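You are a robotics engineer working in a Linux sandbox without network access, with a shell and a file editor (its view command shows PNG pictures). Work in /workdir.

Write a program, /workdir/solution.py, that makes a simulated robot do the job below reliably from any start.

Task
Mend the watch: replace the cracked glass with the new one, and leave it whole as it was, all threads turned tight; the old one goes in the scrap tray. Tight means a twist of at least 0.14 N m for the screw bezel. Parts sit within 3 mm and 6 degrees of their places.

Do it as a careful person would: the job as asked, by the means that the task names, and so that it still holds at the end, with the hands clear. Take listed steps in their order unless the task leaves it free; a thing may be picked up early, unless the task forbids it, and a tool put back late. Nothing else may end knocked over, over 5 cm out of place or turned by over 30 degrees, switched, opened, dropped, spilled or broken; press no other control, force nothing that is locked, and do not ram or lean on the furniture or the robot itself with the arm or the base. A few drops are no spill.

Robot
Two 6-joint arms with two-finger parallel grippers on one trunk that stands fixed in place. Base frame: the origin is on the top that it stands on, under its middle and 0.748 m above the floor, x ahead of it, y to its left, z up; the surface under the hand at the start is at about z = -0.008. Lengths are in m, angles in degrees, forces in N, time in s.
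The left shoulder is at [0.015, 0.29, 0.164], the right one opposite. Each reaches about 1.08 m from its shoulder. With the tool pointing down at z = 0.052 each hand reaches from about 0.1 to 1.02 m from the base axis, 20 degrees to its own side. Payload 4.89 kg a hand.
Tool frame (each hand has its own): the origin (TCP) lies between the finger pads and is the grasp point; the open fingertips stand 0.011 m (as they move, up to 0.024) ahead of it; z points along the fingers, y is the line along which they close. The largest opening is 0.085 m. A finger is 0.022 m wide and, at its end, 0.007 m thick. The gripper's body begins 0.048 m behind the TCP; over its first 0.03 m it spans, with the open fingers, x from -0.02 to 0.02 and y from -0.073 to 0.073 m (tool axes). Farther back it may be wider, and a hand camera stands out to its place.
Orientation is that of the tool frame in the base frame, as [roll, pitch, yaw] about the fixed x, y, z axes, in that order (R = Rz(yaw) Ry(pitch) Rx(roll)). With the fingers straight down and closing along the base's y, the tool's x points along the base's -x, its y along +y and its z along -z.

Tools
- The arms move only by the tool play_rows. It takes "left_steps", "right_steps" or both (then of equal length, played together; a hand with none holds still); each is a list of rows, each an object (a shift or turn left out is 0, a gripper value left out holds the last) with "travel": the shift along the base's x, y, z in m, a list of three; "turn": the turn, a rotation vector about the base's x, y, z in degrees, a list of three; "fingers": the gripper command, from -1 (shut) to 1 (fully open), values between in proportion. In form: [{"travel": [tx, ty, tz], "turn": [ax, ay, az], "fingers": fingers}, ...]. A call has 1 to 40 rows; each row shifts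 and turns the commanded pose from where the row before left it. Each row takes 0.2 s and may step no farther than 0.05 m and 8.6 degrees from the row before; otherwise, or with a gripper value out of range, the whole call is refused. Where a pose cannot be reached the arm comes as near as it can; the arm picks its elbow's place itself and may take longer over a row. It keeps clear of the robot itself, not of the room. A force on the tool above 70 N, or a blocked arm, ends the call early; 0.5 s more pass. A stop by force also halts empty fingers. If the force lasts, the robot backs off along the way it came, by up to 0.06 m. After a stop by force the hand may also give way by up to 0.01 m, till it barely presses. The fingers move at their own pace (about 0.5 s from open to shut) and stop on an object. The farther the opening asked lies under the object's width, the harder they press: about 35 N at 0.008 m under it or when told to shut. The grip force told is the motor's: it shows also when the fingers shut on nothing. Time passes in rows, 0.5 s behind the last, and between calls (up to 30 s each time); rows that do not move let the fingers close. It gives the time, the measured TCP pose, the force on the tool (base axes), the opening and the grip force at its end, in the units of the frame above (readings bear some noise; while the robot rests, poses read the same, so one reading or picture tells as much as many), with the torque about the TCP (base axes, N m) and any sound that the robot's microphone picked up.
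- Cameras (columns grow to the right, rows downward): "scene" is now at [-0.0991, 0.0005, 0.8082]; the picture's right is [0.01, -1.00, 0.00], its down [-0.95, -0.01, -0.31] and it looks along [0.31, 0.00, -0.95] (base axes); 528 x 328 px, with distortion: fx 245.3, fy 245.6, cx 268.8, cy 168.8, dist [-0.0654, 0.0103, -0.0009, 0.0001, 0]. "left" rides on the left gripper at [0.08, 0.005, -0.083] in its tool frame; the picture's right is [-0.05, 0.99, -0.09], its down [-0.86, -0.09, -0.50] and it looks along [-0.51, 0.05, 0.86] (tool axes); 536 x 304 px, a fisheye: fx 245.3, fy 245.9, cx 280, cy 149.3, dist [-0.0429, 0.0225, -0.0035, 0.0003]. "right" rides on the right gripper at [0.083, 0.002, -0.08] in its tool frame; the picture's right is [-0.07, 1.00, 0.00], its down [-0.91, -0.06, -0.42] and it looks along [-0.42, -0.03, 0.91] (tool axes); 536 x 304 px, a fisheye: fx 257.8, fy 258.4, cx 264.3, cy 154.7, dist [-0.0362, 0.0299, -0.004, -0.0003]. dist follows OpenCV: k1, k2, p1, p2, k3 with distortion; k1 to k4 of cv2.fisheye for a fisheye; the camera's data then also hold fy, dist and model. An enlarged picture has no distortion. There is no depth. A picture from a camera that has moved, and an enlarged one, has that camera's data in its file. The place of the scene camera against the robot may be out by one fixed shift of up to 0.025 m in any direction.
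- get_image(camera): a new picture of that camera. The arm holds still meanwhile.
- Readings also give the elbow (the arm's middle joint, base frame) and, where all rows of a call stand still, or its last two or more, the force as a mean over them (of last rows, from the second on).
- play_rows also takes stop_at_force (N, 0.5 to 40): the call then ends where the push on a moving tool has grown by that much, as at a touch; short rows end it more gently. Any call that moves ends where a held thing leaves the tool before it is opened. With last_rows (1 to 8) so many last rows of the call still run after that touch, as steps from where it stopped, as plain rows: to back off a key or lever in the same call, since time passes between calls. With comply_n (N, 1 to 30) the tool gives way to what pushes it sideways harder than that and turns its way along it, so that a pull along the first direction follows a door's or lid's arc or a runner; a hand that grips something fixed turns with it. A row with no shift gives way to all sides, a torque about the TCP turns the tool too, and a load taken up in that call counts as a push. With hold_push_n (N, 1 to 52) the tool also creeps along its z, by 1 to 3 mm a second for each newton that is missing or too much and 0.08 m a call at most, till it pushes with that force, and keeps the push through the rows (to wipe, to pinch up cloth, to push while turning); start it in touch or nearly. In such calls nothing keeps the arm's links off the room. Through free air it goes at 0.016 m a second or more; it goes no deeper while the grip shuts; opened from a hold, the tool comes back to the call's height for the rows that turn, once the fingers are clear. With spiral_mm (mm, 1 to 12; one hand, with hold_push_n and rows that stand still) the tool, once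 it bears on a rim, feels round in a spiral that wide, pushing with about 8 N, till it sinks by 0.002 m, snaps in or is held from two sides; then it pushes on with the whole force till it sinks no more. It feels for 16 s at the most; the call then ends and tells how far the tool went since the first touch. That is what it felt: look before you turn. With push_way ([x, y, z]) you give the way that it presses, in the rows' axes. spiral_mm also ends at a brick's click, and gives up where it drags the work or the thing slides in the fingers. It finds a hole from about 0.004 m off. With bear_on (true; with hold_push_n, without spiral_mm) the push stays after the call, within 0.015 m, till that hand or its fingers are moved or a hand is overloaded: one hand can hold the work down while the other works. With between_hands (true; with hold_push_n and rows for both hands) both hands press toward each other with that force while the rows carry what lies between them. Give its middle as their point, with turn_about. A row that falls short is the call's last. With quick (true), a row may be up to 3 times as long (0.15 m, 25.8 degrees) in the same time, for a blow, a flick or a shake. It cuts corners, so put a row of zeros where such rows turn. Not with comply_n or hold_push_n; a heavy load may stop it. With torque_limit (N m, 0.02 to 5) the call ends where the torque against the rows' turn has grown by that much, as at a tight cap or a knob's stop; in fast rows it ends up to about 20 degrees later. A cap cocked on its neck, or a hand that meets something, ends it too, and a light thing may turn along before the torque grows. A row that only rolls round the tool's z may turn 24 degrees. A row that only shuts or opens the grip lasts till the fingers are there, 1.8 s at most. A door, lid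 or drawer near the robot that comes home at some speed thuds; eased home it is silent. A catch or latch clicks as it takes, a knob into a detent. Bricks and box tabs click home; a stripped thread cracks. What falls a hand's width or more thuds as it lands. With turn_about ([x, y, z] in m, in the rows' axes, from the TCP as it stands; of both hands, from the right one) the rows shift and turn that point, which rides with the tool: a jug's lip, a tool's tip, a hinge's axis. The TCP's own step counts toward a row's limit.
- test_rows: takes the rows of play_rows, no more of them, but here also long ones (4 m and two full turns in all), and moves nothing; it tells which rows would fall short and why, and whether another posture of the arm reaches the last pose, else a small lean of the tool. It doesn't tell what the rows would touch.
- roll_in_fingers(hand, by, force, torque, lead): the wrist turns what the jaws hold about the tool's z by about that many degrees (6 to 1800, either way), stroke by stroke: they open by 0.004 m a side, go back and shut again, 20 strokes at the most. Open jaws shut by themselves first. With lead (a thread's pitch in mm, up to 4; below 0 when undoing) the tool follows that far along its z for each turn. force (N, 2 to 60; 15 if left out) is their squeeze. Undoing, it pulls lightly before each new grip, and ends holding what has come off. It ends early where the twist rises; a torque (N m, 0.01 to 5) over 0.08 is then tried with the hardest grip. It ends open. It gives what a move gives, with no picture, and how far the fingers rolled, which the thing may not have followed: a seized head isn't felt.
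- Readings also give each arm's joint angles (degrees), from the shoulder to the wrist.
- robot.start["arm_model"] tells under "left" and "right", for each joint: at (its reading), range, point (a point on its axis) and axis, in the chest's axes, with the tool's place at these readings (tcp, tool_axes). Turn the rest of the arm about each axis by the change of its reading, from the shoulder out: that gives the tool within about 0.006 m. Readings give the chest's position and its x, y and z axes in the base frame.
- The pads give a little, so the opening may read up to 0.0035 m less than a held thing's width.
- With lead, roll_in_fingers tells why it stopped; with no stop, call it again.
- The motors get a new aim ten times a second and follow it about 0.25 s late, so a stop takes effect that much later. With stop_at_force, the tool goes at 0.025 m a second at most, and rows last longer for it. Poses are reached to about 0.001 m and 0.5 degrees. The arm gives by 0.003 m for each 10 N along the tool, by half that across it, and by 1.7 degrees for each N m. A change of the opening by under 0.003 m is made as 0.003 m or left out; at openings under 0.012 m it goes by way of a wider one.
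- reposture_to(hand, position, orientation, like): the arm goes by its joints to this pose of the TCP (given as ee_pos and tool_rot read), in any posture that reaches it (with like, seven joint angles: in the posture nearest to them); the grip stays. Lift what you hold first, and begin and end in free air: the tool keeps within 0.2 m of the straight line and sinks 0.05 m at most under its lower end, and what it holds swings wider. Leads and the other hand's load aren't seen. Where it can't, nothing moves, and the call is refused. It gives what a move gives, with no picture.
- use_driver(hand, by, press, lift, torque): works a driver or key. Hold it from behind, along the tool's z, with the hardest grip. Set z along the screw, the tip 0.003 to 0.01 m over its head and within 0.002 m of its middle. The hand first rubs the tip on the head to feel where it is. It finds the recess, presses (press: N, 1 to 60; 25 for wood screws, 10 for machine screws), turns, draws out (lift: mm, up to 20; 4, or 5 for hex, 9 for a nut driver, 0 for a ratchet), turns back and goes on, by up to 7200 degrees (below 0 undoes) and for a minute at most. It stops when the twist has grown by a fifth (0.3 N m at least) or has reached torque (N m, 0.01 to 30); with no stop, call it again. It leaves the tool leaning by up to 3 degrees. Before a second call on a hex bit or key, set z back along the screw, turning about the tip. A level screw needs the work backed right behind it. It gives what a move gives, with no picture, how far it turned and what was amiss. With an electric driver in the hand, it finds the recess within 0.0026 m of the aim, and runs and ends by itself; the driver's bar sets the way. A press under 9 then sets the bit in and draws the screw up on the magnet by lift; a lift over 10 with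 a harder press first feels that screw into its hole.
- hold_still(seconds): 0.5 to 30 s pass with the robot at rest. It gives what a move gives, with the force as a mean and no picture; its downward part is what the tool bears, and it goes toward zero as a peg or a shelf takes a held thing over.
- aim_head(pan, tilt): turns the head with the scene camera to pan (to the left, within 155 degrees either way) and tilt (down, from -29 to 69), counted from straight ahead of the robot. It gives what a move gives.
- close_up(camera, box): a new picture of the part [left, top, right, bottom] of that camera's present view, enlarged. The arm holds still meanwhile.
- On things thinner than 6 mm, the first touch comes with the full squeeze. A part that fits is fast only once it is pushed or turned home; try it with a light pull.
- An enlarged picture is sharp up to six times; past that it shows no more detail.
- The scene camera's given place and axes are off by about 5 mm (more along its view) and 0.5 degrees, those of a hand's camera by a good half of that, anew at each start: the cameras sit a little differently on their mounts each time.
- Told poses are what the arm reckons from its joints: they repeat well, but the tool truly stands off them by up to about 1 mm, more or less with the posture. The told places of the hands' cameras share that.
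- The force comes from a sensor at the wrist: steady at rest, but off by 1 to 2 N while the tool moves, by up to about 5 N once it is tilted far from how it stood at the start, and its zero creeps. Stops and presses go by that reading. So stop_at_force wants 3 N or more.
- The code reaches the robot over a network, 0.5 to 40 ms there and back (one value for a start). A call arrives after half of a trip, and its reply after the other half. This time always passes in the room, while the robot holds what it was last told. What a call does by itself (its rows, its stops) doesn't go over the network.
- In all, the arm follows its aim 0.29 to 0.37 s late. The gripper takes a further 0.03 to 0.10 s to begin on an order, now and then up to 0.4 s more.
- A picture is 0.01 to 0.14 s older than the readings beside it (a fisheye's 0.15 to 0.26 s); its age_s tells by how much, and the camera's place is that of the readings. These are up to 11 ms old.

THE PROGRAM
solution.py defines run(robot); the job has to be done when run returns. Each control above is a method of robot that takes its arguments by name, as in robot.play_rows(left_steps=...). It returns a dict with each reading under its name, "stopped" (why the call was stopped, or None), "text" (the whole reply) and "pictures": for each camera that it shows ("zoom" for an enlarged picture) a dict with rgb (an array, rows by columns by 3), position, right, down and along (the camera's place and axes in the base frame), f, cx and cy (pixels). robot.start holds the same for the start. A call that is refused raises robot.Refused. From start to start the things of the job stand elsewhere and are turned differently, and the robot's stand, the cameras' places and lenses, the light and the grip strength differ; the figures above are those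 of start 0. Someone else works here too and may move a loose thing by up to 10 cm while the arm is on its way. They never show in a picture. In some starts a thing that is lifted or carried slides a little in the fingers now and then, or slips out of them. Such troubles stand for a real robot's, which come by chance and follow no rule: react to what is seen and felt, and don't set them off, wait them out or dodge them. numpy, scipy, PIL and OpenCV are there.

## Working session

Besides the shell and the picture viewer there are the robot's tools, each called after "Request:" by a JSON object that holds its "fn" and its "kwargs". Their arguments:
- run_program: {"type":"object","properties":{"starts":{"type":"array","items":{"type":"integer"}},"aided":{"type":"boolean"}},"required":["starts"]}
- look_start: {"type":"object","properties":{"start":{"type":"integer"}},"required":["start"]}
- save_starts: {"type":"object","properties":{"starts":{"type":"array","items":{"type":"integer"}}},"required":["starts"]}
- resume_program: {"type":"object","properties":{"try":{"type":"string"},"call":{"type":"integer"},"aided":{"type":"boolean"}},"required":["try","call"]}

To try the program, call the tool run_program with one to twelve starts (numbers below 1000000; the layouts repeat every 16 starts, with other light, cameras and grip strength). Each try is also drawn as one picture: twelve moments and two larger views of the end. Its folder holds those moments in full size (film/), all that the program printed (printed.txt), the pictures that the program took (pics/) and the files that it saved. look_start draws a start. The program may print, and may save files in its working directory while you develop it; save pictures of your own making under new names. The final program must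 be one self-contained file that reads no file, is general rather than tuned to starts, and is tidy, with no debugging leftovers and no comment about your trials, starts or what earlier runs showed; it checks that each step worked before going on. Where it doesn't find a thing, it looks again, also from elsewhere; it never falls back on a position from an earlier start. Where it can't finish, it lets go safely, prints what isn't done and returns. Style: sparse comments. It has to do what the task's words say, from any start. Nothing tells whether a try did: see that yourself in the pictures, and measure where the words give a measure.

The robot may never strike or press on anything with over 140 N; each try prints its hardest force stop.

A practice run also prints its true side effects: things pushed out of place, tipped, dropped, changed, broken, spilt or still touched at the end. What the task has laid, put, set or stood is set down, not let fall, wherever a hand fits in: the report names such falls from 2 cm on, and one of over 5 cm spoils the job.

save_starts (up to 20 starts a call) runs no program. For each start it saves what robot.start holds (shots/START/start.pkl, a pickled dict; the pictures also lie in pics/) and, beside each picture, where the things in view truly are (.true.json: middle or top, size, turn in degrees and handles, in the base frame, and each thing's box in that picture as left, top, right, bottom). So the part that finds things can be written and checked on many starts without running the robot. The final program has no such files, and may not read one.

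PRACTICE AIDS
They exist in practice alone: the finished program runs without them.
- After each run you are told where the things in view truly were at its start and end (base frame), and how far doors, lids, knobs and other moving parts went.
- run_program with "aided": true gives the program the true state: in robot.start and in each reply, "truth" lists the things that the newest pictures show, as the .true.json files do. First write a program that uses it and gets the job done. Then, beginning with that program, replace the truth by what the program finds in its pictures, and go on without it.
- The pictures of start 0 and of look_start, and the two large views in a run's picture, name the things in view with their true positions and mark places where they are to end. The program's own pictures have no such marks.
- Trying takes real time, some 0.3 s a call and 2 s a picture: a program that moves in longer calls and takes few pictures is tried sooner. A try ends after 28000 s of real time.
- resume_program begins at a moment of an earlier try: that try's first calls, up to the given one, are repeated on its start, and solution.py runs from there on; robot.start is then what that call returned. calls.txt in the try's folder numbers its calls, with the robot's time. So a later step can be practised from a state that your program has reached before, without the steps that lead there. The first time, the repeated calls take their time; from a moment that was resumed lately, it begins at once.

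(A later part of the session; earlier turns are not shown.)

```bash
cd /workdir && wc -l main.py && sed -n 1,420p main.py
```

```text
1158 main.py
"""Replace the cracked glass of a pocket watch that is held in a vice."""
from collections import namedtuple

import cv2
import numpy as np
from scipy import ndimage
from scipy.optimize import differential_evolution, least_squares
from scipy.spatial.transform import Rotation

# Sizes are in lid diameters. seat: height of the part's foot on the watch, over the bench; hole: its radius; bite: fingertips
# over the foot, in m; outline, marks, underside: circles (radius, height), the last as they show when the part is upside down.
Part = namedtuple("Part", "name width height seat hole bite outline marks underside", defaults=((), ()))
LID = Part("lid", 1.0, 0.248, 0.625, 0.29, 0.003, ((0.5, 0), (0.5, 0.245)), ((0.292, 0.248), (0.335, 0.248)), ((0.465, 0.248),))
BEZEL = Part("bezel", 0.903, 0.17, 0.625, 0.375, 0.0025, ((0.452, 0), (0.452, 0.165)), ((0.37, 0.17),), ((0.37, 0), (0.452, 0.17)))
RING = Part("ring", 0.803, 0.104, 0.653, 0.365, 0.0006, ((0.402, 0), (0.402, 0.104)), ((0.373, 0.104),))
GLASS = Part("new glass", 0.718, 0.2, 0.622, -1, 0.0033, ((0.395, 0), (0.395, 0.03), (0.359, 0.165), (0.325, 0.2)))
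OLD_GLASS = GLASS._replace(name="cracked glass")
WATCH_HEIGHT = LID.seat + LID.height
ENAMEL_RADIUS = 0.313

Pose = namedtuple("Pose", "position yaw tilt", defaults=(0,))
UP = np.array([0.0, 0.0, 1.0])
ANGLES = np.linspace(0, 2 * np.pi, 72, endpoint=False)
RAYS = np.stack([np.cos(ANGLES), np.sin(ANGLES), 0 * ANGLES], -1)
FULLY_OPEN = 0.085
TIGHT = 0.2
TRAY_RIM = 0.018
VICE_HEIGHT = 0.022
BOW_REACH = 0.068


class Stuck(Exception):
    """The job cannot go on."""


class OutOfReach(Stuck):
    """The arm cannot get to a pose."""


class Slipped(Exception):
    """The part is not in the fingers, and has to be found anew."""


def at(xy, z):
    return np.array([xy[0], xy[1], z], float)


def unit(vector):
    return vector / np.linalg.norm(vector)


def skew(yaw, other):
    """The angle between two lines."""
    return abs((yaw - other + 90) % 180 - 90)


def pointing_down(yaw, tilt=0):
    """A positive tilt leans the hand toward its camera."""
    return Rotation.from_euler("xyz", [180, tilt, yaw], degrees=True)


def tip_length(opening):
    """How far the fingertips stand ahead of the TCP; they swing on an arc."""
    return np.sqrt(0.0567 ** 2 - (opening / 2 - 0.0055) ** 2) - 0.032


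# ---------------------------------------------------------------- seeing

def project(pic, points):
    rel = np.asarray(points, float) - pic["position"]
    x, y, z = rel @ pic["right"], rel @ pic["down"], rel @ pic["along"]
    if pic.get("model") == "fisheye":
        r = np.hypot(x, y) + 1e-12
        angle = np.arctan2(r, z)
        scale = angle * np.polyval([*pic["dist"][::-1], 1], angle ** 2) / r
    else:
        scale = 1 / np.maximum(z, 1e-6)
    return np.stack([pic["f"] * x * scale + pic["cx"], pic.get("fy", pic["f"]) * y * scale + pic["cy"]], -1)


def sample(pic, points, blur=0.6):
    """Colours at a two-dimensional array of points; black outside the picture."""
    uv = project(pic, points).astype(np.float32)
    rgb = cv2.GaussianBlur(np.asarray(pic["rgb"], np.float32), (0, 0), blur)
    return cv2.remap(rgb, uv[..., 0], uv[..., 1], cv2.INTER_LINEAR)


def level_grid(centre, half_x, half_y, cell):
    nx, ny = round(half_x / cell), round(half_y / cell)
    x, y = np.mgrid[-nx:nx + 1, -ny:ny + 1] * cell
    return np.stack([x, y, 0 * x], -1) + centre


def tones(rgb):
    """Redness, blueness and brightness, on a log scale."""
    log = np.log(rgb + 8)
    return np.stack([log[..., 0] - log[..., 1], log[..., 2] - log[..., 1], log.mean(-1)], -1)


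def ring_mean(image, radius):
    n = int(radius + 3)
    kernel = np.exp(-(np.hypot(*np.mgrid[-n:n + 1, -n:n + 1]) - radius) ** 2)
    return cv2.filter2D(image.astype(np.float32), -1, kernel / kernel.sum(), borderType=cv2.BORDER_CONSTANT)


class Bench:
    """Plan view of the mat and what lies on it, from one picture."""
    CELL = 0.002

    def __init__(self, pic, z):
        self.eye = np.asarray(pic["position"], float)
        self.points = level_grid([0.18, 0, z], 0.27, 0.4, self.CELL)
        rgb = sample(pic, self.points)
        self.seen = ndimage.binary_erosion(rgb.max(-1) > 0, iterations=2)
        tone = cv2.GaussianBlur(tones(rgb), (0, 0), 0.7)
        middle = self.seen & (np.abs(self.points[..., 0] - 0.2) < 0.13) & (np.abs(self.points[..., 1]) < 0.3)
        middle &= tone[..., 2] > np.percentile(tone[middle, 2], 80) - 0.7
        self.tone = tone - np.median(tone[middle], 0)
        for limit in (0.08, 0.06):
            plain = self.plain(limit).astype(np.float32)[..., None]
            drift = cv2.GaussianBlur(self.tone * plain, (0, 0), 12)
            self.tone -= drift / (cv2.GaussianBlur(plain, (0, 0), 12)[..., None] + 0.02)
        self.mat = ~ndimage.binary_opening(~self.plain(0.075), np.ones((2, 2)))

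    def plain(self, limit):
        return self.seen & (np.hypot(self.tone[..., 0], self.tone[..., 1]) < limit) & (self.tone[..., 2] > -0.6)

    def around(self, image, radius):
        return ring_mean(image, radius / self.CELL)

    def peak(self, score, height):
        """The best place, for a thing that shows at this height over the bench."""
        cell = np.unravel_index(score.argmax(), score.shape)
        point = self.points[cell]
        return (point + (self.eye - point) * height / (self.eye[2] - point[2]))[:2], score[cell]

    def watch(self):
        warmth = self.tone[..., 0] - self.tone[..., 1]
        gold = (warmth > 0.2) | ((self.tone[..., 2] > 0.3) & (warmth > -0.1))
        steel = (self.tone[..., 1] > 0.15) & (self.tone[..., 2] < 0)
        score = (self.around(gold, 0.026) ** 2 * self.around(~gold & ~self.mat, 0.008)
                 * np.minimum(self.around(steel, 0.05), 0.3) / 0.3 * self.around(self.mat, 0.095) ** 2)
        place, score = self.peak(score, 0.05)
        return place if score > 0.2 else None

    def red_tray(self):
        labels, _ = ndimage.label(ndimage.binary_opening(self.seen & (self.tone[..., 0] > 0.45), np.ones((4, 4))))
        for label in np.flatnonzero(np.bincount(labels.ravel())[1:] * self.CELL ** 2 > 0.004) + 1:
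            blob = ndimage.binary_fill_holes(labels == label)
            sides = cv2.minAreaRect(self.points[blob][:, :2].astype(np.float32))[1]
            border = ndimage.binary_dilation(blob, iterations=6) & ~ndimage.binary_dilation(blob, iterations=3)
            if 0.05 < min(sides) and max(sides) < 0.15 and self.mat[border].mean() > 0.3:
                return blob
        return labels < 0

    def tray(self):
        """The tray's middle, the yaw at which the fingers close along it, and its length plus width."""
        blob = self.red_tray()
        if not blob.any():
            return None
        middle, sides, angle = cv2.minAreaRect(self.points[blob][:, :2].astype(np.float32))
        return np.array(middle), angle + 90 * (sides[0] > sides[1]), sum(sides)

    def part(self, part, size, taken):
        radius = part.outline[0][0] * size
        red, blue, bright = np.moveaxis(self.tone, -1, 0)
        thing = self.seen & ~self.mat
        if part == RING:
            wall, middle = red - blue > 0.12, self.mat
        elif part == BEZEL:
            wall, middle = thing & (red - blue < 0.12), self.mat
        elif part == LID:
            wall, middle = thing & (red > 0.08), thing
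        else:
            glare = (bright > 0.2) & (blue - red > -0.15)
            wall = middle = thing & (blue - red > 0.03) & (bright > -0.4) | glare
        score = self.around(wall, 0.87 * radius) * self.around(middle, 0.55 * radius) * self.around(self.mat, radius + 0.008) ** 2
        score[self.red_tray()] = 0
        for xy, extent in taken:
            score[np.linalg.norm(self.points[..., :2] - xy, axis=-1) < extent] = 0
        place, score = self.peak(score, part.height * size / 2)
        return place if score > 0.42 else None


class Room:
    """Clearance on the bench, for choosing where and how to bring a hand down."""

    def __init__(self, views, hand, watch):
        self.points, self.hand, self.watch = views[0].points[..., :2], hand, watch
        mat = np.any([view.mat for view in views], 0)
        labels, _ = ndimage.label(~mat)
        self.low = self.distance(~mat)
        if watch is not None:
            eye = views[0].eye
            raised = self.lookup(self.low, (eye[:2] + (self.points - eye[:2]) * eye[2] / (eye[2] - VICE_HEIGHT))[..., None, :]) < 0
            self.low = self.distance(~mat | raised & (self.from_watch(self.points[..., None, :]) < 0.095))
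        self.tall = self.distance(labels == labels[0, 0])

    @staticmethod
    def distance(taken):
        return (ndimage.distance_transform_edt(~taken) - ndimage.distance_transform_edt(taken)) * Bench.CELL

    def lookup(self, field, points):
        cells = np.moveaxis((points[..., :2] - self.points[0, 0]) / Bench.CELL, -1, 0)
        return ndimage.map_coordinates(field, cells, order=1, mode="nearest").min(-1)

    def from_watch(self, points):
        return np.linalg.norm(points[..., :2] - self.watch, axis=-1).min(-1)

    @staticmethod
    def placed(xy, yaw, tilt, points):
        """Where these points of the tool are when it works at bench level."""
        return (np.asarray(xy)[..., :2] @ np.eye(2, 3) + 0.025 * UP)[..., None, :] + pointing_down(yaw, tilt).apply(points)

    def for_pads(self, xy, opening, yaw):
        pads = [(x, side * (opening / 2 + y), 0) for x in (-0.011, 0, 0.011) for y in (0.004, 0.013) for side in (-1, 1)]
        return self.lookup(self.low, self.placed(xy, yaw, 0, pads))

    def for_arm(self, xy, yaw, tilt):
        """The least gap round hand and wrist. Tall things are taken to slope back, as the leaflet does."""
        knuckles, camera, body, wrist = (self.placed(xy, yaw, tilt, points) for points in (
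            [(0, 0.055, -0.04), (0, -0.055, -0.04)], [(0.07, 0, -0.1)], [(0, 0, -0.12)], [(0, 0, -0.242)]))
        gaps = []
        for balls, radius in ((knuckles, 0.02), (camera, 0.025), (body, 0.05), (wrist, 0.06), (self.hand.forearm(wrist), 0.06)):
            height = balls[..., 0, 2]
            gaps.append(self.lookup(self.tall, balls) + 0.27 * height - radius)
            gaps.append(np.hypot(np.maximum(self.from_watch(balls) - 0.03, 0), np.maximum(height - 0.05, 0)) - radius)
        return np.minimum.reduce(gaps)

    def for_hand(self, xy, opening, yaw, tilt=0):
        return np.minimum(self.for_pads(xy, opening, yaw), self.for_arm(xy, yaw, tilt))


def fit_enamel(pic, guess, reach):
    """Centre and radius of the lid's blue ring, as it shows in the level plane through guess."""
    cell = 0.0004
    points = level_grid(guess, reach + 0.026, reach + 0.026, cell)
    tone = tones(sample(pic, points, 1.2))
    blue = np.clip(tone[..., 1] - tone[..., 0], -0.4, 0.5)
    near = np.linalg.norm(points - guess, axis=-1) < reach
    radii = np.arange(0.014, 0.022, cell)
    scores = []
    for radius in radii:
        inside, band, outside = (ring_mean(blue, k * radius / cell) for k in (0.89, 1, 1.14))
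        scores.append(near * (band - np.maximum(inside, outside)))
    best = np.unravel_index(np.argmax(scores), np.shape(scores))
    if np.max(scores) < 0.1:
        return None
    centre, radius = points[best[1:]], radii[best[0]]
    across = np.linspace(0.89, 1.11, 49)
    for _ in range(2):
        slope = np.gradient(sample(pic, centre + RAYS[:, None] * radius * across[:, None], 1.2)[..., 0], axis=1)
        edges = [np.maximum(sign * slope, 0) ** 3 * (sign * (across - 1) > 0) + 1e-9 for sign in (-1, 1)]
        found = radius * np.mean([edge @ across / edge.sum(1) for edge in edges], 0)
        fit = least_squares(lambda v: RAYS[:, :2] @ v[:2] + v[2] - 1e3 * found, [0, 0, 1e3 * radius], loss="cauchy", f_scale=0.1)
        centre, radius = centre + at(fit.x / 1e3, 0), fit.x[2] / 1e3
    return (centre, radius) if np.median(np.abs(fit.fun)) < 0.12 else None


def fit_part(pic, part, size, guess, reach):
    """Match the part's edges, its foot at the height of guess. Gives the foot's middle and a score up to 1."""
    cell = 0.00025
    eye = pic["position"] - guess

    def circle(radius, height):
        scale = eye[2] / (eye[2] - height * size)
        return (1 - scale) * eye[:2] + scale * radius * size * RAYS[:, :2]

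    circles = np.array([circle(*c) for c in part.outline])
    outline = circles[(circles * RAYS[:, :2]).sum(-1).argmax(0), np.arange(len(RAYS))]
    curves = [outline] + [circle(*c) for c in part.marks]
    half = np.abs(outline).max() + reach + 0.002
    tone = tones(sample(pic, level_grid(guess, half, half, cell))) * np.float32([1, 1, 0.5])
    gx, gy = np.gradient(cv2.GaussianBlur(tone, (0, 0), 2.0), axis=(0, 1))
    n, middle = round(reach / cell), len(tone) // 2
    score = np.zeros((2 * n + 1, 2 * n + 1), np.float32)
    for curve in curves:
        for (i, j), (c, s, _) in zip(np.rint(curve / cell).astype(int) + middle, RAYS.astype(np.float32)):
            window = np.s_[i - n:i + n + 1, j - n:j + n + 1]
            across = np.linalg.norm(gx[window] * c + gy[window] * s, axis=-1)
            along = np.linalg.norm(gx[window] * s - gy[window] * c, axis=-1)
            score += (across - along) / (across + along + 0.01)
    score = cv2.GaussianBlur(score, (0, 0), 1.0) / (len(curves) * len(RAYS))
    best = np.unravel_index(score.argmax(), score.shape)
    return guess + at((np.array(best) - n) * cell * (1 - part.height * size / 2 / eye[2]), 0), score[best]


def upside_down(part):
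    return part._replace(outline=tuple((radius, part.height - height) for radius, height in part.outline), marks=part.underside)


def dark_lines(pic, face, half):
    """Fine dark lines in the level plane through face, in cells of a quarter millimetre."""
    bright = tones(sample(pic, level_grid(face, half, half, 0.00025), 1.5))[..., 2]
    return cv2.GaussianBlur(cv2.morphologyEx(bright, cv2.MORPH_BLACKHAT, np.ones((11, 11))), (0, 0), 2)


def cracked(pic, face):
    note("lines", round(float(np.percentile(dark_lines(pic, face, 0.008), 95)), 3))
    return np.percentile(dark_lines(pic, face, 0.008), 95) > 0.045


def crack_shift(before, after, face):
    """How far the cracks have moved between two pictures, in the level plane through face."""
    match = cv2.matchTemplate(dark_lines(after, face, 0.02), dark_lines(before, face, 0.008), cv2.TM_CCOEFF_NORMED)
    _, best, _, where = cv2.minMaxLoc(match)
    return np.linalg.norm(np.array(where) * 0.00025 - 0.012) if best > 0.4 else np.inf


def novelty(before, after, points):
    """From 1 where something new shows to -1 where nothing does."""
    old, new = (tones(sample(pic, points, 1.0)) * np.float32([1, 1, 0.4]) for pic in (before, after))
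    seen = ndimage.binary_erosion(np.minimum(old, new)[..., 2] > 0.4 * np.log(9), iterations=2)
    new -= np.median((new - old)[seen], 0)
    kernel = cv2.getStructuringElement(cv2.MORPH_CROSS, (3, 3))
    change = np.linalg.norm(new - np.clip(new, cv2.erode(old, kernel), cv2.dilate(old, kernel)), axis=-1)
    off_mat = np.linalg.norm((new - np.median(new[seen], 0))[..., :2], axis=-1)
    return seen * (2 * np.clip(np.minimum(change / 0.05 - 0.5, off_mat / 0.03 - 1), 0, 1) - 1)


def silhouette(part, size, centre, axis, eye, rays):
    """How surely each ray meets the part, taken as a short tube."""
    rel, half = eye - centre, part.height * size / 2
    slope, level = rays @ axis + 1e-9, rel @ axis
    a, b, c = 1 - slope ** 2, rays @ rel - slope * level, rel @ rel - level ** 2
    ends = (-half * np.sign(slope) - level) / slope, (half * np.sign(slope) - level) / slope
    nearest, first, last = (np.sqrt(np.abs(a * t * t + 2 * b * t + c)) for t in (np.clip(-b / (a + 1e-9), *ends), *ends))
    depth = np.minimum(part.width * size / 2 - nearest, np.maximum(first, last) - part.hole * size)
    return np.clip(depth / 0.002 + 0.6, 0, 1)


class Changes:
    """What has appeared on the bench between pairs of pictures, leaving out the place where the part was."""
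    CELL = 0.001

    def __init__(self, pairs, part, size, bench_z, was):
        self.part, self.size, self.bench_z = part, size, bench_z
        self.points = level_grid([0.17, 0, bench_z + 0.02], 0.23, 0.33, self.CELL)
        self.views = []
        for before, after in pairs:
            eye = after["position"]
            rays = (self.points - eye) / np.linalg.norm(self.points - eye, axis=-1, keepdims=True)
            vacated = ndimage.maximum_filter(silhouette(part, size, was, UP, eye, rays), 5)
            self.views.append((eye, rays, novelty(before, after, self.points) * (1 - vacated)))

    def cells(self, eye, places):
        corner = self.points[0, 0]
        return ((eye + (places - eye) * (eye[2] - corner[2]) / (eye[2] - places[..., 2:]) - corner) / self.CELL)[..., :2]

    def fit(self, spot, seed):
        part, size, crops = self.part, self.size, []
        for eye, rays, new in self.views:
            i, j = np.maximum(self.cells(eye, spot).astype(int) - 56, 0)
            window = np.s_[i:i + 112:2, j:j + 112:2]
            crops.append((eye, rays[window].reshape(-1, 3), new[window].ravel()))

        def pose(v):
            axis = Rotation.from_rotvec([*v[3:], 0]).apply(UP)
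            rise = size / 2 * (part.width * np.hypot(*axis[:2]) + part.height * abs(axis[2]))
            return at(spot[:2] + v[:2], self.bench_z + max(v[2], 0) + rise), axis * np.sign(axis[2])

        def misfit(v):
            centre, axis = pose(v)
            return -sum(silhouette(part, size, centre, axis, eye, rays) @ new for eye, rays, new in crops)

        limits = [(-0.024, 0.024)] * 2 + [(-0.01, 0.055)] + [(-1.7, 1.7)] * 2
        best = differential_evolution(misfit, limits, popsize=14, maxiter=45, tol=0.005, seed=seed, polish=False)
        area = sum(silhouette(part, size, spot, UP, eye, rays).sum() for eye, rays, _ in crops)
        return -best.fun / max(area, 1), *pose(best.x)

    def find(self, room):
        """A score of about 1 for a full match, and the part's centre and axis."""
        spots = np.concatenate([self.points[::4, ::4].reshape(-1, 3) + dz * UP for dz in np.arange(-0.015, 0.04, 0.008)])
        spots = spots[(room.lookup(room.tall, spots[:, None]) > 0) | (room.from_watch(spots[:, None]) < 0.12)]
        blurred = [(eye, cv2.GaussianBlur(np.maximum(new, 0), (0, 0), 20)) for eye, _, new in self.views]
        merit = sum(np.sqrt(ndimage.map_coordinates(new, self.cells(eye, spots).T, order=1)) for eye, new in blurred)
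        fits = []
        for tries in (3, 1, 1):
            spot = spots[merit.argmax()]
            merit[np.linalg.norm((spots - spot)[:, :2], axis=1) < 0.04] = 0
            fits += [self.fit(spot, seed) for seed in range(tries)]
        return max(fits, key=lambda fit: fit[0])


# ---------------------------------------------------------------- moving

class Hand:
    def __init__(self, robot, name, readings):
        self.robot, self.name, self.readings = robot, name, readings
        self.side = 1 if name == "left" else -1
        self.foot = np.array(readings["arm_model"][name]["point"][0][:2])
        self.held, self.snaps, self.tilt = None, 0, 0
        self.camera_shift, self.camera_turn = np.zeros(3), np.zeros(3)
        self.lens = None
        self.sync()

    def call(self, control, **arguments):
        reply = getattr(self.robot, control)(**arguments)
        self.readings.update(reply)
        self.snaps += any(line.startswith("heard") and "snap" in line for line in reply["text"].splitlines())
        return reply

    def reading(self, key):
        return np.array(self.readings[f"{self.name}_{key}"], float)

    @property
    def pos(self):
        return self.reading("ee_pos")

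    @property
    def rot(self):
        return Rotation.from_euler("xyz", self.reading("tool_rot"), degrees=True)

    @property
    def opening(self):
        return float(self.reading("opening"))

    @property
    def yaw(self):
        return self.angles[2]
```

```bash
cd /workdir && sed -n 420,800p main.py
```

```text
        return self.angles[2]

    def forearm(self, wrist):
        """Roughly where the forearm ends when the wrist is at these points."""
        x, y = np.moveaxis(wrist[..., :2] - self.foot, -1, 0)
        pan = np.arctan2(y, x) + self.side * np.arcsin(0.134 / np.maximum(np.hypot(x, y), 0.134))
        back = -(0.09 - 0.127j * self.side) * np.exp(1j * pan)
        return np.stack([wrist[..., 0] + back.real, wrist[..., 1] + back.imag, 0 * pan + 0.26], -1)

    def sync(self):
        """Take the measured pose for the commanded one; the yaw is counted through, as the wrist turns."""
        joints, (roll, pitch, yaw) = self.reading("joint angles"), self.reading("tool_rot")
        rough = self.side * (180 + joints[-1] - joints[0])
        self.aim, self.angles = self.pos, np.array([roll % 360, pitch, yaw + 360 * round((rough - yaw) / 360)])

    def rows(self, way, step, swing=8):
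        rows, here, angles = [], self.aim, self.angles
        for there, yaw, tilt in way:
            n = int(max(np.linalg.norm(there - here) / step, np.abs([180, tilt, yaw] - angles).sum() / swing)) + 1
            poses = Rotation.from_euler("xyz", np.linspace(angles, [180, tilt, yaw], n + 1), degrees=True)
            shifts = np.diff(np.linspace(here, there, n + 1).round(4), axis=0)
            turns = (poses[1:] * poses[:-1].inv()).as_rotvec(degrees=True)
            rows += [{"travel": shift.tolist(), "turn": turn.tolist()} for shift, turn in zip(shifts, turns)]
            here, angles = there, np.array([180, tilt, yaw])
        return rows

    def play(self, rows, **options):
        return self.call("play_rows", **{f"{self.name}_steps": rows}, **options)

    def follow(self, way, step=0.04, **options):
        """Gives why the move was stopped, or None."""
        rows = self.rows(way, step)
        for first in range(0, len(rows), 40):
            stopped = self.play(rows[first:first + 40], **options)["stopped"]
            if stopped:
                break
        self.aim, yaw, self.tilt = way[-1]
        self.angles = np.array([180, self.tilt, yaw])
        if stopped or np.linalg.norm(self.pos - self.aim) > 0.003:
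            self.sync()
        self.check_hold()
        return stopped

    def go(self, position, yaw, tilt=0, step=0.048):
        position = np.array(position, float)
        for _ in range(3):
            stopped = self.follow([Pose(position, yaw, tilt)], step)
            self.aim = self.pos + np.clip(self.aim - self.pos, -0.0007, 0.0007)
            if np.linalg.norm(self.pos - position) < 0.002:
                return
            if stopped and "left the tool" not in stopped:
                break
        if np.linalg.norm(self.pos - position) > 0.004:
            raise Stuck(stopped) if stopped else OutOfReach(f"{position.round(3)} is out of reach")

    def at_height(self, z):
        return Pose(at(self.aim, z), self.yaw, self.tilt)

    def to_height(self, z, step=0.02):
        self.go(*self.at_height(z), step)

    def reaches(self, way):
        return "every row is in reach" in self.robot.test_rows(**{f"{self.name}_steps": self.rows(way, 1, 90)})["text"]

    def feel_down(self, lowest, force=4.0, step=0.001):
        """Sink until something is touched; tells whether it was."""
        return bool(self.follow([self.at_height(lowest)], step, stop_at_force=force))

    def press(self, force):
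        """Push down, giving way to the side, and ease off again. Gives the height reached."""
        self.play([{}] * 12, hold_push_n=force, comply_n=max(1, force / 8))
        self.sync()
        self.check_hold()
        low = self.pos[2]
        self.play([{"travel": [0, 0, 0.00018 * force]}] * 2)
        self.sync()
        return low

    def fingers(self, opening):
        self.play([{"fingers": float(np.clip(2 * opening / FULLY_OPEN - 1, -1, 1))}])

    def grip(self, width, squeeze, leeway=0.002):
        self.fingers(width - squeeze)
        if abs(self.opening - width) < leeway:
            self.held = self.opening
        return self.held is not None

    def release(self, gap=0.012):
        width, self.held = self.held or self.opening, None
        self.fingers(width + gap)

    def check_hold(self):
        if self.held and self.opening < self.held - 0.0025:
            self.held = None
            raise Slipped

    def look(self, point=None, radius=None):
        """A picture from the hand's camera, enlarged round the point if one is given."""
        self.call("hold_still", seconds=0.5)
        rot, axes = self.rot, ("right", "down", "along")
        if point is None or self.lens is None:
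            pic = self.robot.get_image(camera=self.name)["pictures"][self.name]
            self.lens = dict(pic, position=rot.inv().apply(pic["position"] - self.pos), **{a: rot.inv().apply(pic[a]) for a in axes})
        if point is not None:
            local = rot.inv().apply(point - self.pos) - self.camera_shift
            limits = np.array(self.lens["rgb"].shape[1::-1])
            half = min(self.lens["f"] * radius / np.linalg.norm(local - self.lens["position"]), limits.min() / 2)
            middle = np.clip(project(self.lens, local), half, limits - half)
            box = [int(v) for v in (*(middle - half), *(middle + half))]
            pic = self.robot.close_up(camera=self.name, box=box)["pictures"]["zoom"]
        turn = Rotation.from_rotvec(rot.apply(self.camera_turn))
        return dict(pic, position=pic["position"] + rot.apply(self.camera_shift), **{a: turn.apply(pic[a]) for a in axes})

    def withdraw(self):
        self.to_height(max(self.aim[2], 0.38), 0.045)
        if abs(self.yaw) < 100:
            self.go([0.45, self.side * 0.35, 0.38], self.side * 100)
        self.go([0.35, self.side * 0.82, 0.38], self.side * 170)

    def enter(self):
        self.go([0.45, self.side * 0.35, 0.38], self.side * 100)
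        self.go([0.22, 0, 0.38], 0)


# ---------------------------------------------------------------- the job

class Repair:
    LOOKOUTS = (((0.22, 0), 0.28, 0), ((0.2, 0.1), 0.2, 0), ((0.2, -0.1), 0.2, 0), ((0.22, 0), 0.28, 90), ((0.24, 0), 0.28, 170))
    VANTAGES = (((0.16, 0.02), 150), ((0.25, -0.08), 0), ((0.25, 0.18), 0))

    def __init__(self, robot):
        self.robot = robot
        readings = dict(robot.start)
        self.hand, self.spare = Hand(robot, "left", readings), Hand(robot, "right", readings)
        self.bench_z, self.top = -0.005, 0.05
        self.watch = self.size = self.room = self.tray = self.vacated = None
        self.places, self.levels, self.misses, self.rescues = {}, {}, [], 0

    # geometry and getting about

    @property
    def hover(self):
        return self.top + 0.04

    def seat(self, part):
        return self.top - (WATCH_HEIGHT - part.seat) * self.size

    def hang(self, part):
        """How far the foot of the held part lies under the TCP."""
        return tip_length(part.width * self.size) + part.bite

    def span(self, part):
        return 2 * part.outline[0][0] * self.size + 0.014

    def outward(self, point):
        return unit(at(point[:2] - self.watch, 0))

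    def route(self, xy, z, yaw, tilt=0):
        """Poses that lead up, across and down to the place, or None if it is out of reach."""
        hand = self.hand
        start, end = max(hand.aim[2], min(z, self.hover)), max(z, min(hand.aim[2], self.hover + 0.02 * bool(hand.held)))
        rise = [hand.at_height(start)] * int(start > hand.aim[2] + 0.001)
        rise += [Pose(at(hand.aim, start), hand.yaw)] * int(abs(hand.tilt) > 20)
        arrive = [Pose(at(xy, end), yaw)] * int(abs(tilt) > 20) + [Pose(at(xy, end), yaw, tilt)]
        arrive += [Pose(at(xy, z), yaw, tilt)] * int(z < end - 0.001)
        for detour in ([], [Pose(at((0.2, (hand.aim[1] + xy[1]) / 4), min(start, end)), yaw)]):
            if hand.reaches(rise + detour + arrive):
                return rise + detour + arrive
        return None

    def travel(self, xy, z, yaw, tilt=0):
        way = self.route(xy, z, yaw, tilt)
        if way is None:
            self.misses.append((at(xy, z), yaw))
            raise OutOfReach(f"{at(xy, z).round(3)} is out of reach")
        for pose in way:
            self.hand.go(*pose, 0.025 if self.hand.held else 0.035)

    def rise(self, extra=0.0, step=0.02):
        """Up to hover; where the other arm is in the way, slantwise away from it."""
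        hand, z = self.hand, self.hover + extra
        hand.follow([hand.at_height(z)], step)
        if not hand.reaches([hand.at_height(z + 0.002)]):
            hand.go(at(hand.aim + [0.01, hand.side * 0.04, 0], z), hand.yaw, step=0.02)
        hand.to_height(z)

    def choose_grip(self, xy, cost, tilts):
        """The cheapest yaw and tilt in reach, shunning yaws at which a grip has missed here."""
        missed = [yaw for where, yaw in self.misses if np.linalg.norm(where[:2] - xy[:2]) < 0.012]
        usual = self.hand.yaw if self.hand.held else 0

        def total(grip):
            return cost(*grip) + 0.015 * sum(skew(grip[0], yaw) < 20 for yaw in missed) + 2e-5 * abs(grip[0] - usual)

        grips = sorted(((self.hand.side * yaw, tilt) for yaw in range(-30, 286, 15) for tilt in tilts), key=total)
        return next((grip for grip in grips if self.route(xy, self.bench_z + 0.018, *grip)), (None, None))

    def choose_yaw(self, xy, cost):
        return self.choose_grip(xy, lambda yaw, _: cost(yaw), [0])[0]

    def roomy_yaw(self, part, xy):
        return self.choose_yaw(xy, lambda yaw: -min(self.room.for_hand(xy, self.span(part), yaw), 0.007))

    def change_hands(self):
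        self.travel(*self.LOOKOUTS[0])
        self.hand.withdraw()
        self.hand, self.spare = self.spare, self.hand
        self.hand.enter()

    def touch(self, xy, expected, margin, opening=0.04):
        """Height at which the fingertips meet something, or -inf."""
        hand, tip = self.hand, tip_length(opening)
        hand.fingers(opening)
        self.travel(xy, expected + margin + tip, 0)
        z = hand.pos[2] - tip if hand.feel_down(expected - margin + tip) else -np.inf
        self.rise()
        return z

    # finding things

    def search(self, find, height=0.0):
        """Look over the bench, from one place after another, until find gives something."""
        hand, views = self.hand, []
        for xy, z, yaw in self.LOOKOUTS:
            pose = xy, self.hover if hand.held else z, hand.side * yaw
            if not self.route(*pose):
                continue
            self.travel(*pose)
            if not hand.held:
                hand.fingers(0.02)
            pic = hand.look()
            views.append(Bench(pic, self.bench_z))
            self.room = Room(views, hand, self.watch)
            found = find(Bench(pic, self.bench_z + height) if height else views[-1])
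            if found is not None:
                return found
        return None

    def survey(self, find, name, height=0.0):
        found = self.search(find, height)
        if found is None:
            raise Stuck(f"cannot find {name}")
        return found

    def find_watch(self):
        for hand in (self.hand, self.spare):
            hand.to_height(0.38, 0.045)
        for hand in sorted((self.hand, self.spare), key=lambda h: -h.side * h.aim[1]):
            hand.withdraw()
        self.hand.enter()
        self.watch = self.survey(Bench.watch, "the watch")
        if self.watch[1] < 0:
            self.change_hands()

    def measure_watch(self):
        """Fit the watch's place and size, and the camera's mounting, to several views and a touch."""
        hand = self.hand
        guess, views = at(self.watch, self.bench_z + 0.05), []
        for ahead, height, yaw in ((0.02, 0.11, 0), (0, 0.05, 0), (0, 0.05, 85), (0.03, 0.07, 170), (0.03, 0.12, 120),
                                   (0.02, 0.08, 50), (0.04, 0.06, 20), (0.03, 0.09, -25), (0.05, 0.1, 70)):
            pose = guess[:2] + [ahead, 0], guess[2] + height, hand.side * yaw
            if len(views) < 5 and self.route(*pose):
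                self.travel(*pose)
                pic = hand.look(guess, 0.04 if views else 0.06)
                ring = fit_enamel(pic, guess, 0.025)
                if ring:
                    views.append((pic["position"], hand.rot, *ring))
                    guess = np.mean([view[2] for view in views], 0)
        if len(views) < 3:
            raise Stuck("cannot make out the lid")

        def misfit(v, top):
            errors = [v[4:7] / 0.004, v[7:] / 0.004, [0 if top is None else (v[2] - top) / 0.0002]]
            for eye, rot, centre, radius in views:
                ray = Rotation.from_rotvec(rot.apply(v[7:])).apply(centre - eye)
                eye = eye + rot.apply(v[4:7])
                scale = (v[2] - eye[2]) / ray[2]
                errors += [(eye + scale * ray - v[:3])[:2] / 0.00015, [(scale * radius - v[3]) / 0.0001]]
            return np.concatenate(errors)

        v = least_squares(misfit, np.r_[guess, 0.018, np.zeros(6)], x_scale=1e-3, args=(None,)).x
        self.top = v[2]
        top = self.touch(v[:2], v[2], 0.016)
        if not np.isfinite(top):
            raise Stuck("cannot feel the lid")
        v = least_squares(misfit, v, x_scale=1e-3, args=(top,)).x
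        self.watch, self.top, self.size = v[:2], top, v[3] / ENAMEL_RADIUS
        hand.camera_shift, hand.camera_turn = v[4:7], v[7:]
        self.bench_z = top - WATCH_HEIGHT * self.size
        felt = self.touch(self.free_spot(LID), self.bench_z, 0.008)
        if abs(felt - self.bench_z) < 0.003:
            self.bench_z = felt
        self.places = dict.fromkeys((LID, BEZEL, RING, OLD_GLASS), self.watch)

    def best_spot(self, part, grips):
        """A clear place near the watch where the part can be handled at each (yaw, tilt), or None."""
        room = self.room
        spots = room.points[::4, ::4].reshape(-1, 2)
        clear = np.min([room.lookup(room.low, spots[:, None]) - self.span(part) / 2,
                        room.from_watch(spots[:, None]) - BOW_REACH - self.span(part) / 2,
                        0.4 * (np.linalg.norm(spots - self.spare.foot, axis=1) - 0.185)]
                       + [room.for_hand(spots, self.span(part) + 0.004, *grip) for grip in grips], 0)
        merit = np.minimum(clear, 0.022) - 0.06 * room.from_watch(spots[:, None]) - 0.04 * np.linalg.norm(spots - [0.22, 0], axis=1)
        merit[clear < 0.004] = -np.inf
        while np.isfinite(merit.max()):
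            spot = spots[merit.argmax()]
            if all(self.route(spot - pointing_down(*grip).apply(back * UP)[:2], self.bench_z + 0.018, *grip)
                   for grip in grips for back in {0, 0.09 * bool(grip[1])}):
                return spot
            merit[np.linalg.norm(spots - spot, axis=1) < 0.025] = -np.inf
        return None

    def free_spot(self, part, grips=((0, 0),)):
        return self.survey(lambda _: self.best_spot(part, grips), f"a free place for the {part.name}")

    def leaning_spot(self, part, *tilts):
        """A free place and a grip for each tilt. The hand leans away from its shoulder, which keeps the forearm high."""
        def find(_):
            for heading in (0, -20, 20, -40, -65, -90):
                grips = [(self.hand.side * (heading + (270 if tilt > 0 else 90)), tilt) for tilt in tilts]
                spot = self.best_spot(part, [(0, 0)] + grips)
                if spot is not None:
                    return spot, *grips
            return None

        return self.survey(find, f"room to turn the {part.name} over")

    def snapshots(self):
        """Pictures of the watch's surroundings from fixed places."""
        hand, pics = self.hand, []
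        for (x, y), yaw in self.VANTAGES:
            self.travel((x, hand.side * y), 0.27, hand.side * yaw)
            hand.fingers(0.02)
            pics.append(hand.look(at(self.watch + [0.02, -hand.side * 0.06], self.bench_z), 0.22))
        return pics

    def find_on_mat(self, part):
        taken = [(self.watch, 0.02), (self.hand.foot, 0.15), (self.spare.foot, 0.15)]
        taken += [(xy, 0.02) for other, xy in self.places.items() if other != part]
        return self.search(lambda view: view.part(part, self.size, taken))

    def locate(self, part, attempt, origin, pics, room):
        """Where to take the lost part from, given the earlier scene. One that does not lie flat is moved to the open mat."""
        place = None if attempt % 2 else self.find_on_mat(part)
        if place is not None:
            return place
        was = at(origin, (self.seat(part) if origin is self.watch else self.bench_z) + part.height * self.size / 2)
        score, centre, axis = Changes(zip(pics, self.snapshots()), part, self.size, self.bench_z, was).find(room)
        note("fallen", part.name, round(float(score), 2), (1e3 * centre).round(), axis.round(2))
        if score < (0.05 if attempt % 3 == 2 else 0.33) or np.linalg.norm(centre[:2] - self.watch) < 0.005:
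            return self.watch
        return self.rescue(part, centre, axis)

    def askew(self, part):
        """Whether the held part is off its place between the fingers."""
        hand = self.hand
        foot = hand.pos - self.hang(part) * UP
        seen, score = fit_part(hand.look(foot + 0.005 * UP, 0.04), part, self.size, foot, 0.01)
        note("in hand", part.name, (1e3 * (seen - foot)).round(1), round(float(score), 2))
        return score < 0.35 or np.linalg.norm(seen - foot) > 0.0023

    # handling

    def straddle(self, part, xy, yaw, foot):
        z = foot + self.hang(part)
        self.hand.fingers(self.span(part))
        self.travel(xy, z + 0.018, yaw)
        return not self.hand.feel_down(z)

    def grasp(self, part, xy, yaw, foot, leeway=0.002):
        hand = self.hand
        if self.straddle(part, xy, yaw, foot) and hand.grip(part.width * self.size, 0.01 if part in (LID, BEZEL) else 0.006, leeway):
            return True
        self.misses += [(xy, yaw)] * (xy is not self.watch)
        hand.fingers(self.span(part))
        self.rise()
        return False

    def pick(self, part, xy):
        """Take a part up from the bench; tells whether it is held."""
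        hand, guess = self.hand, at(xy, self.bench_z)
```

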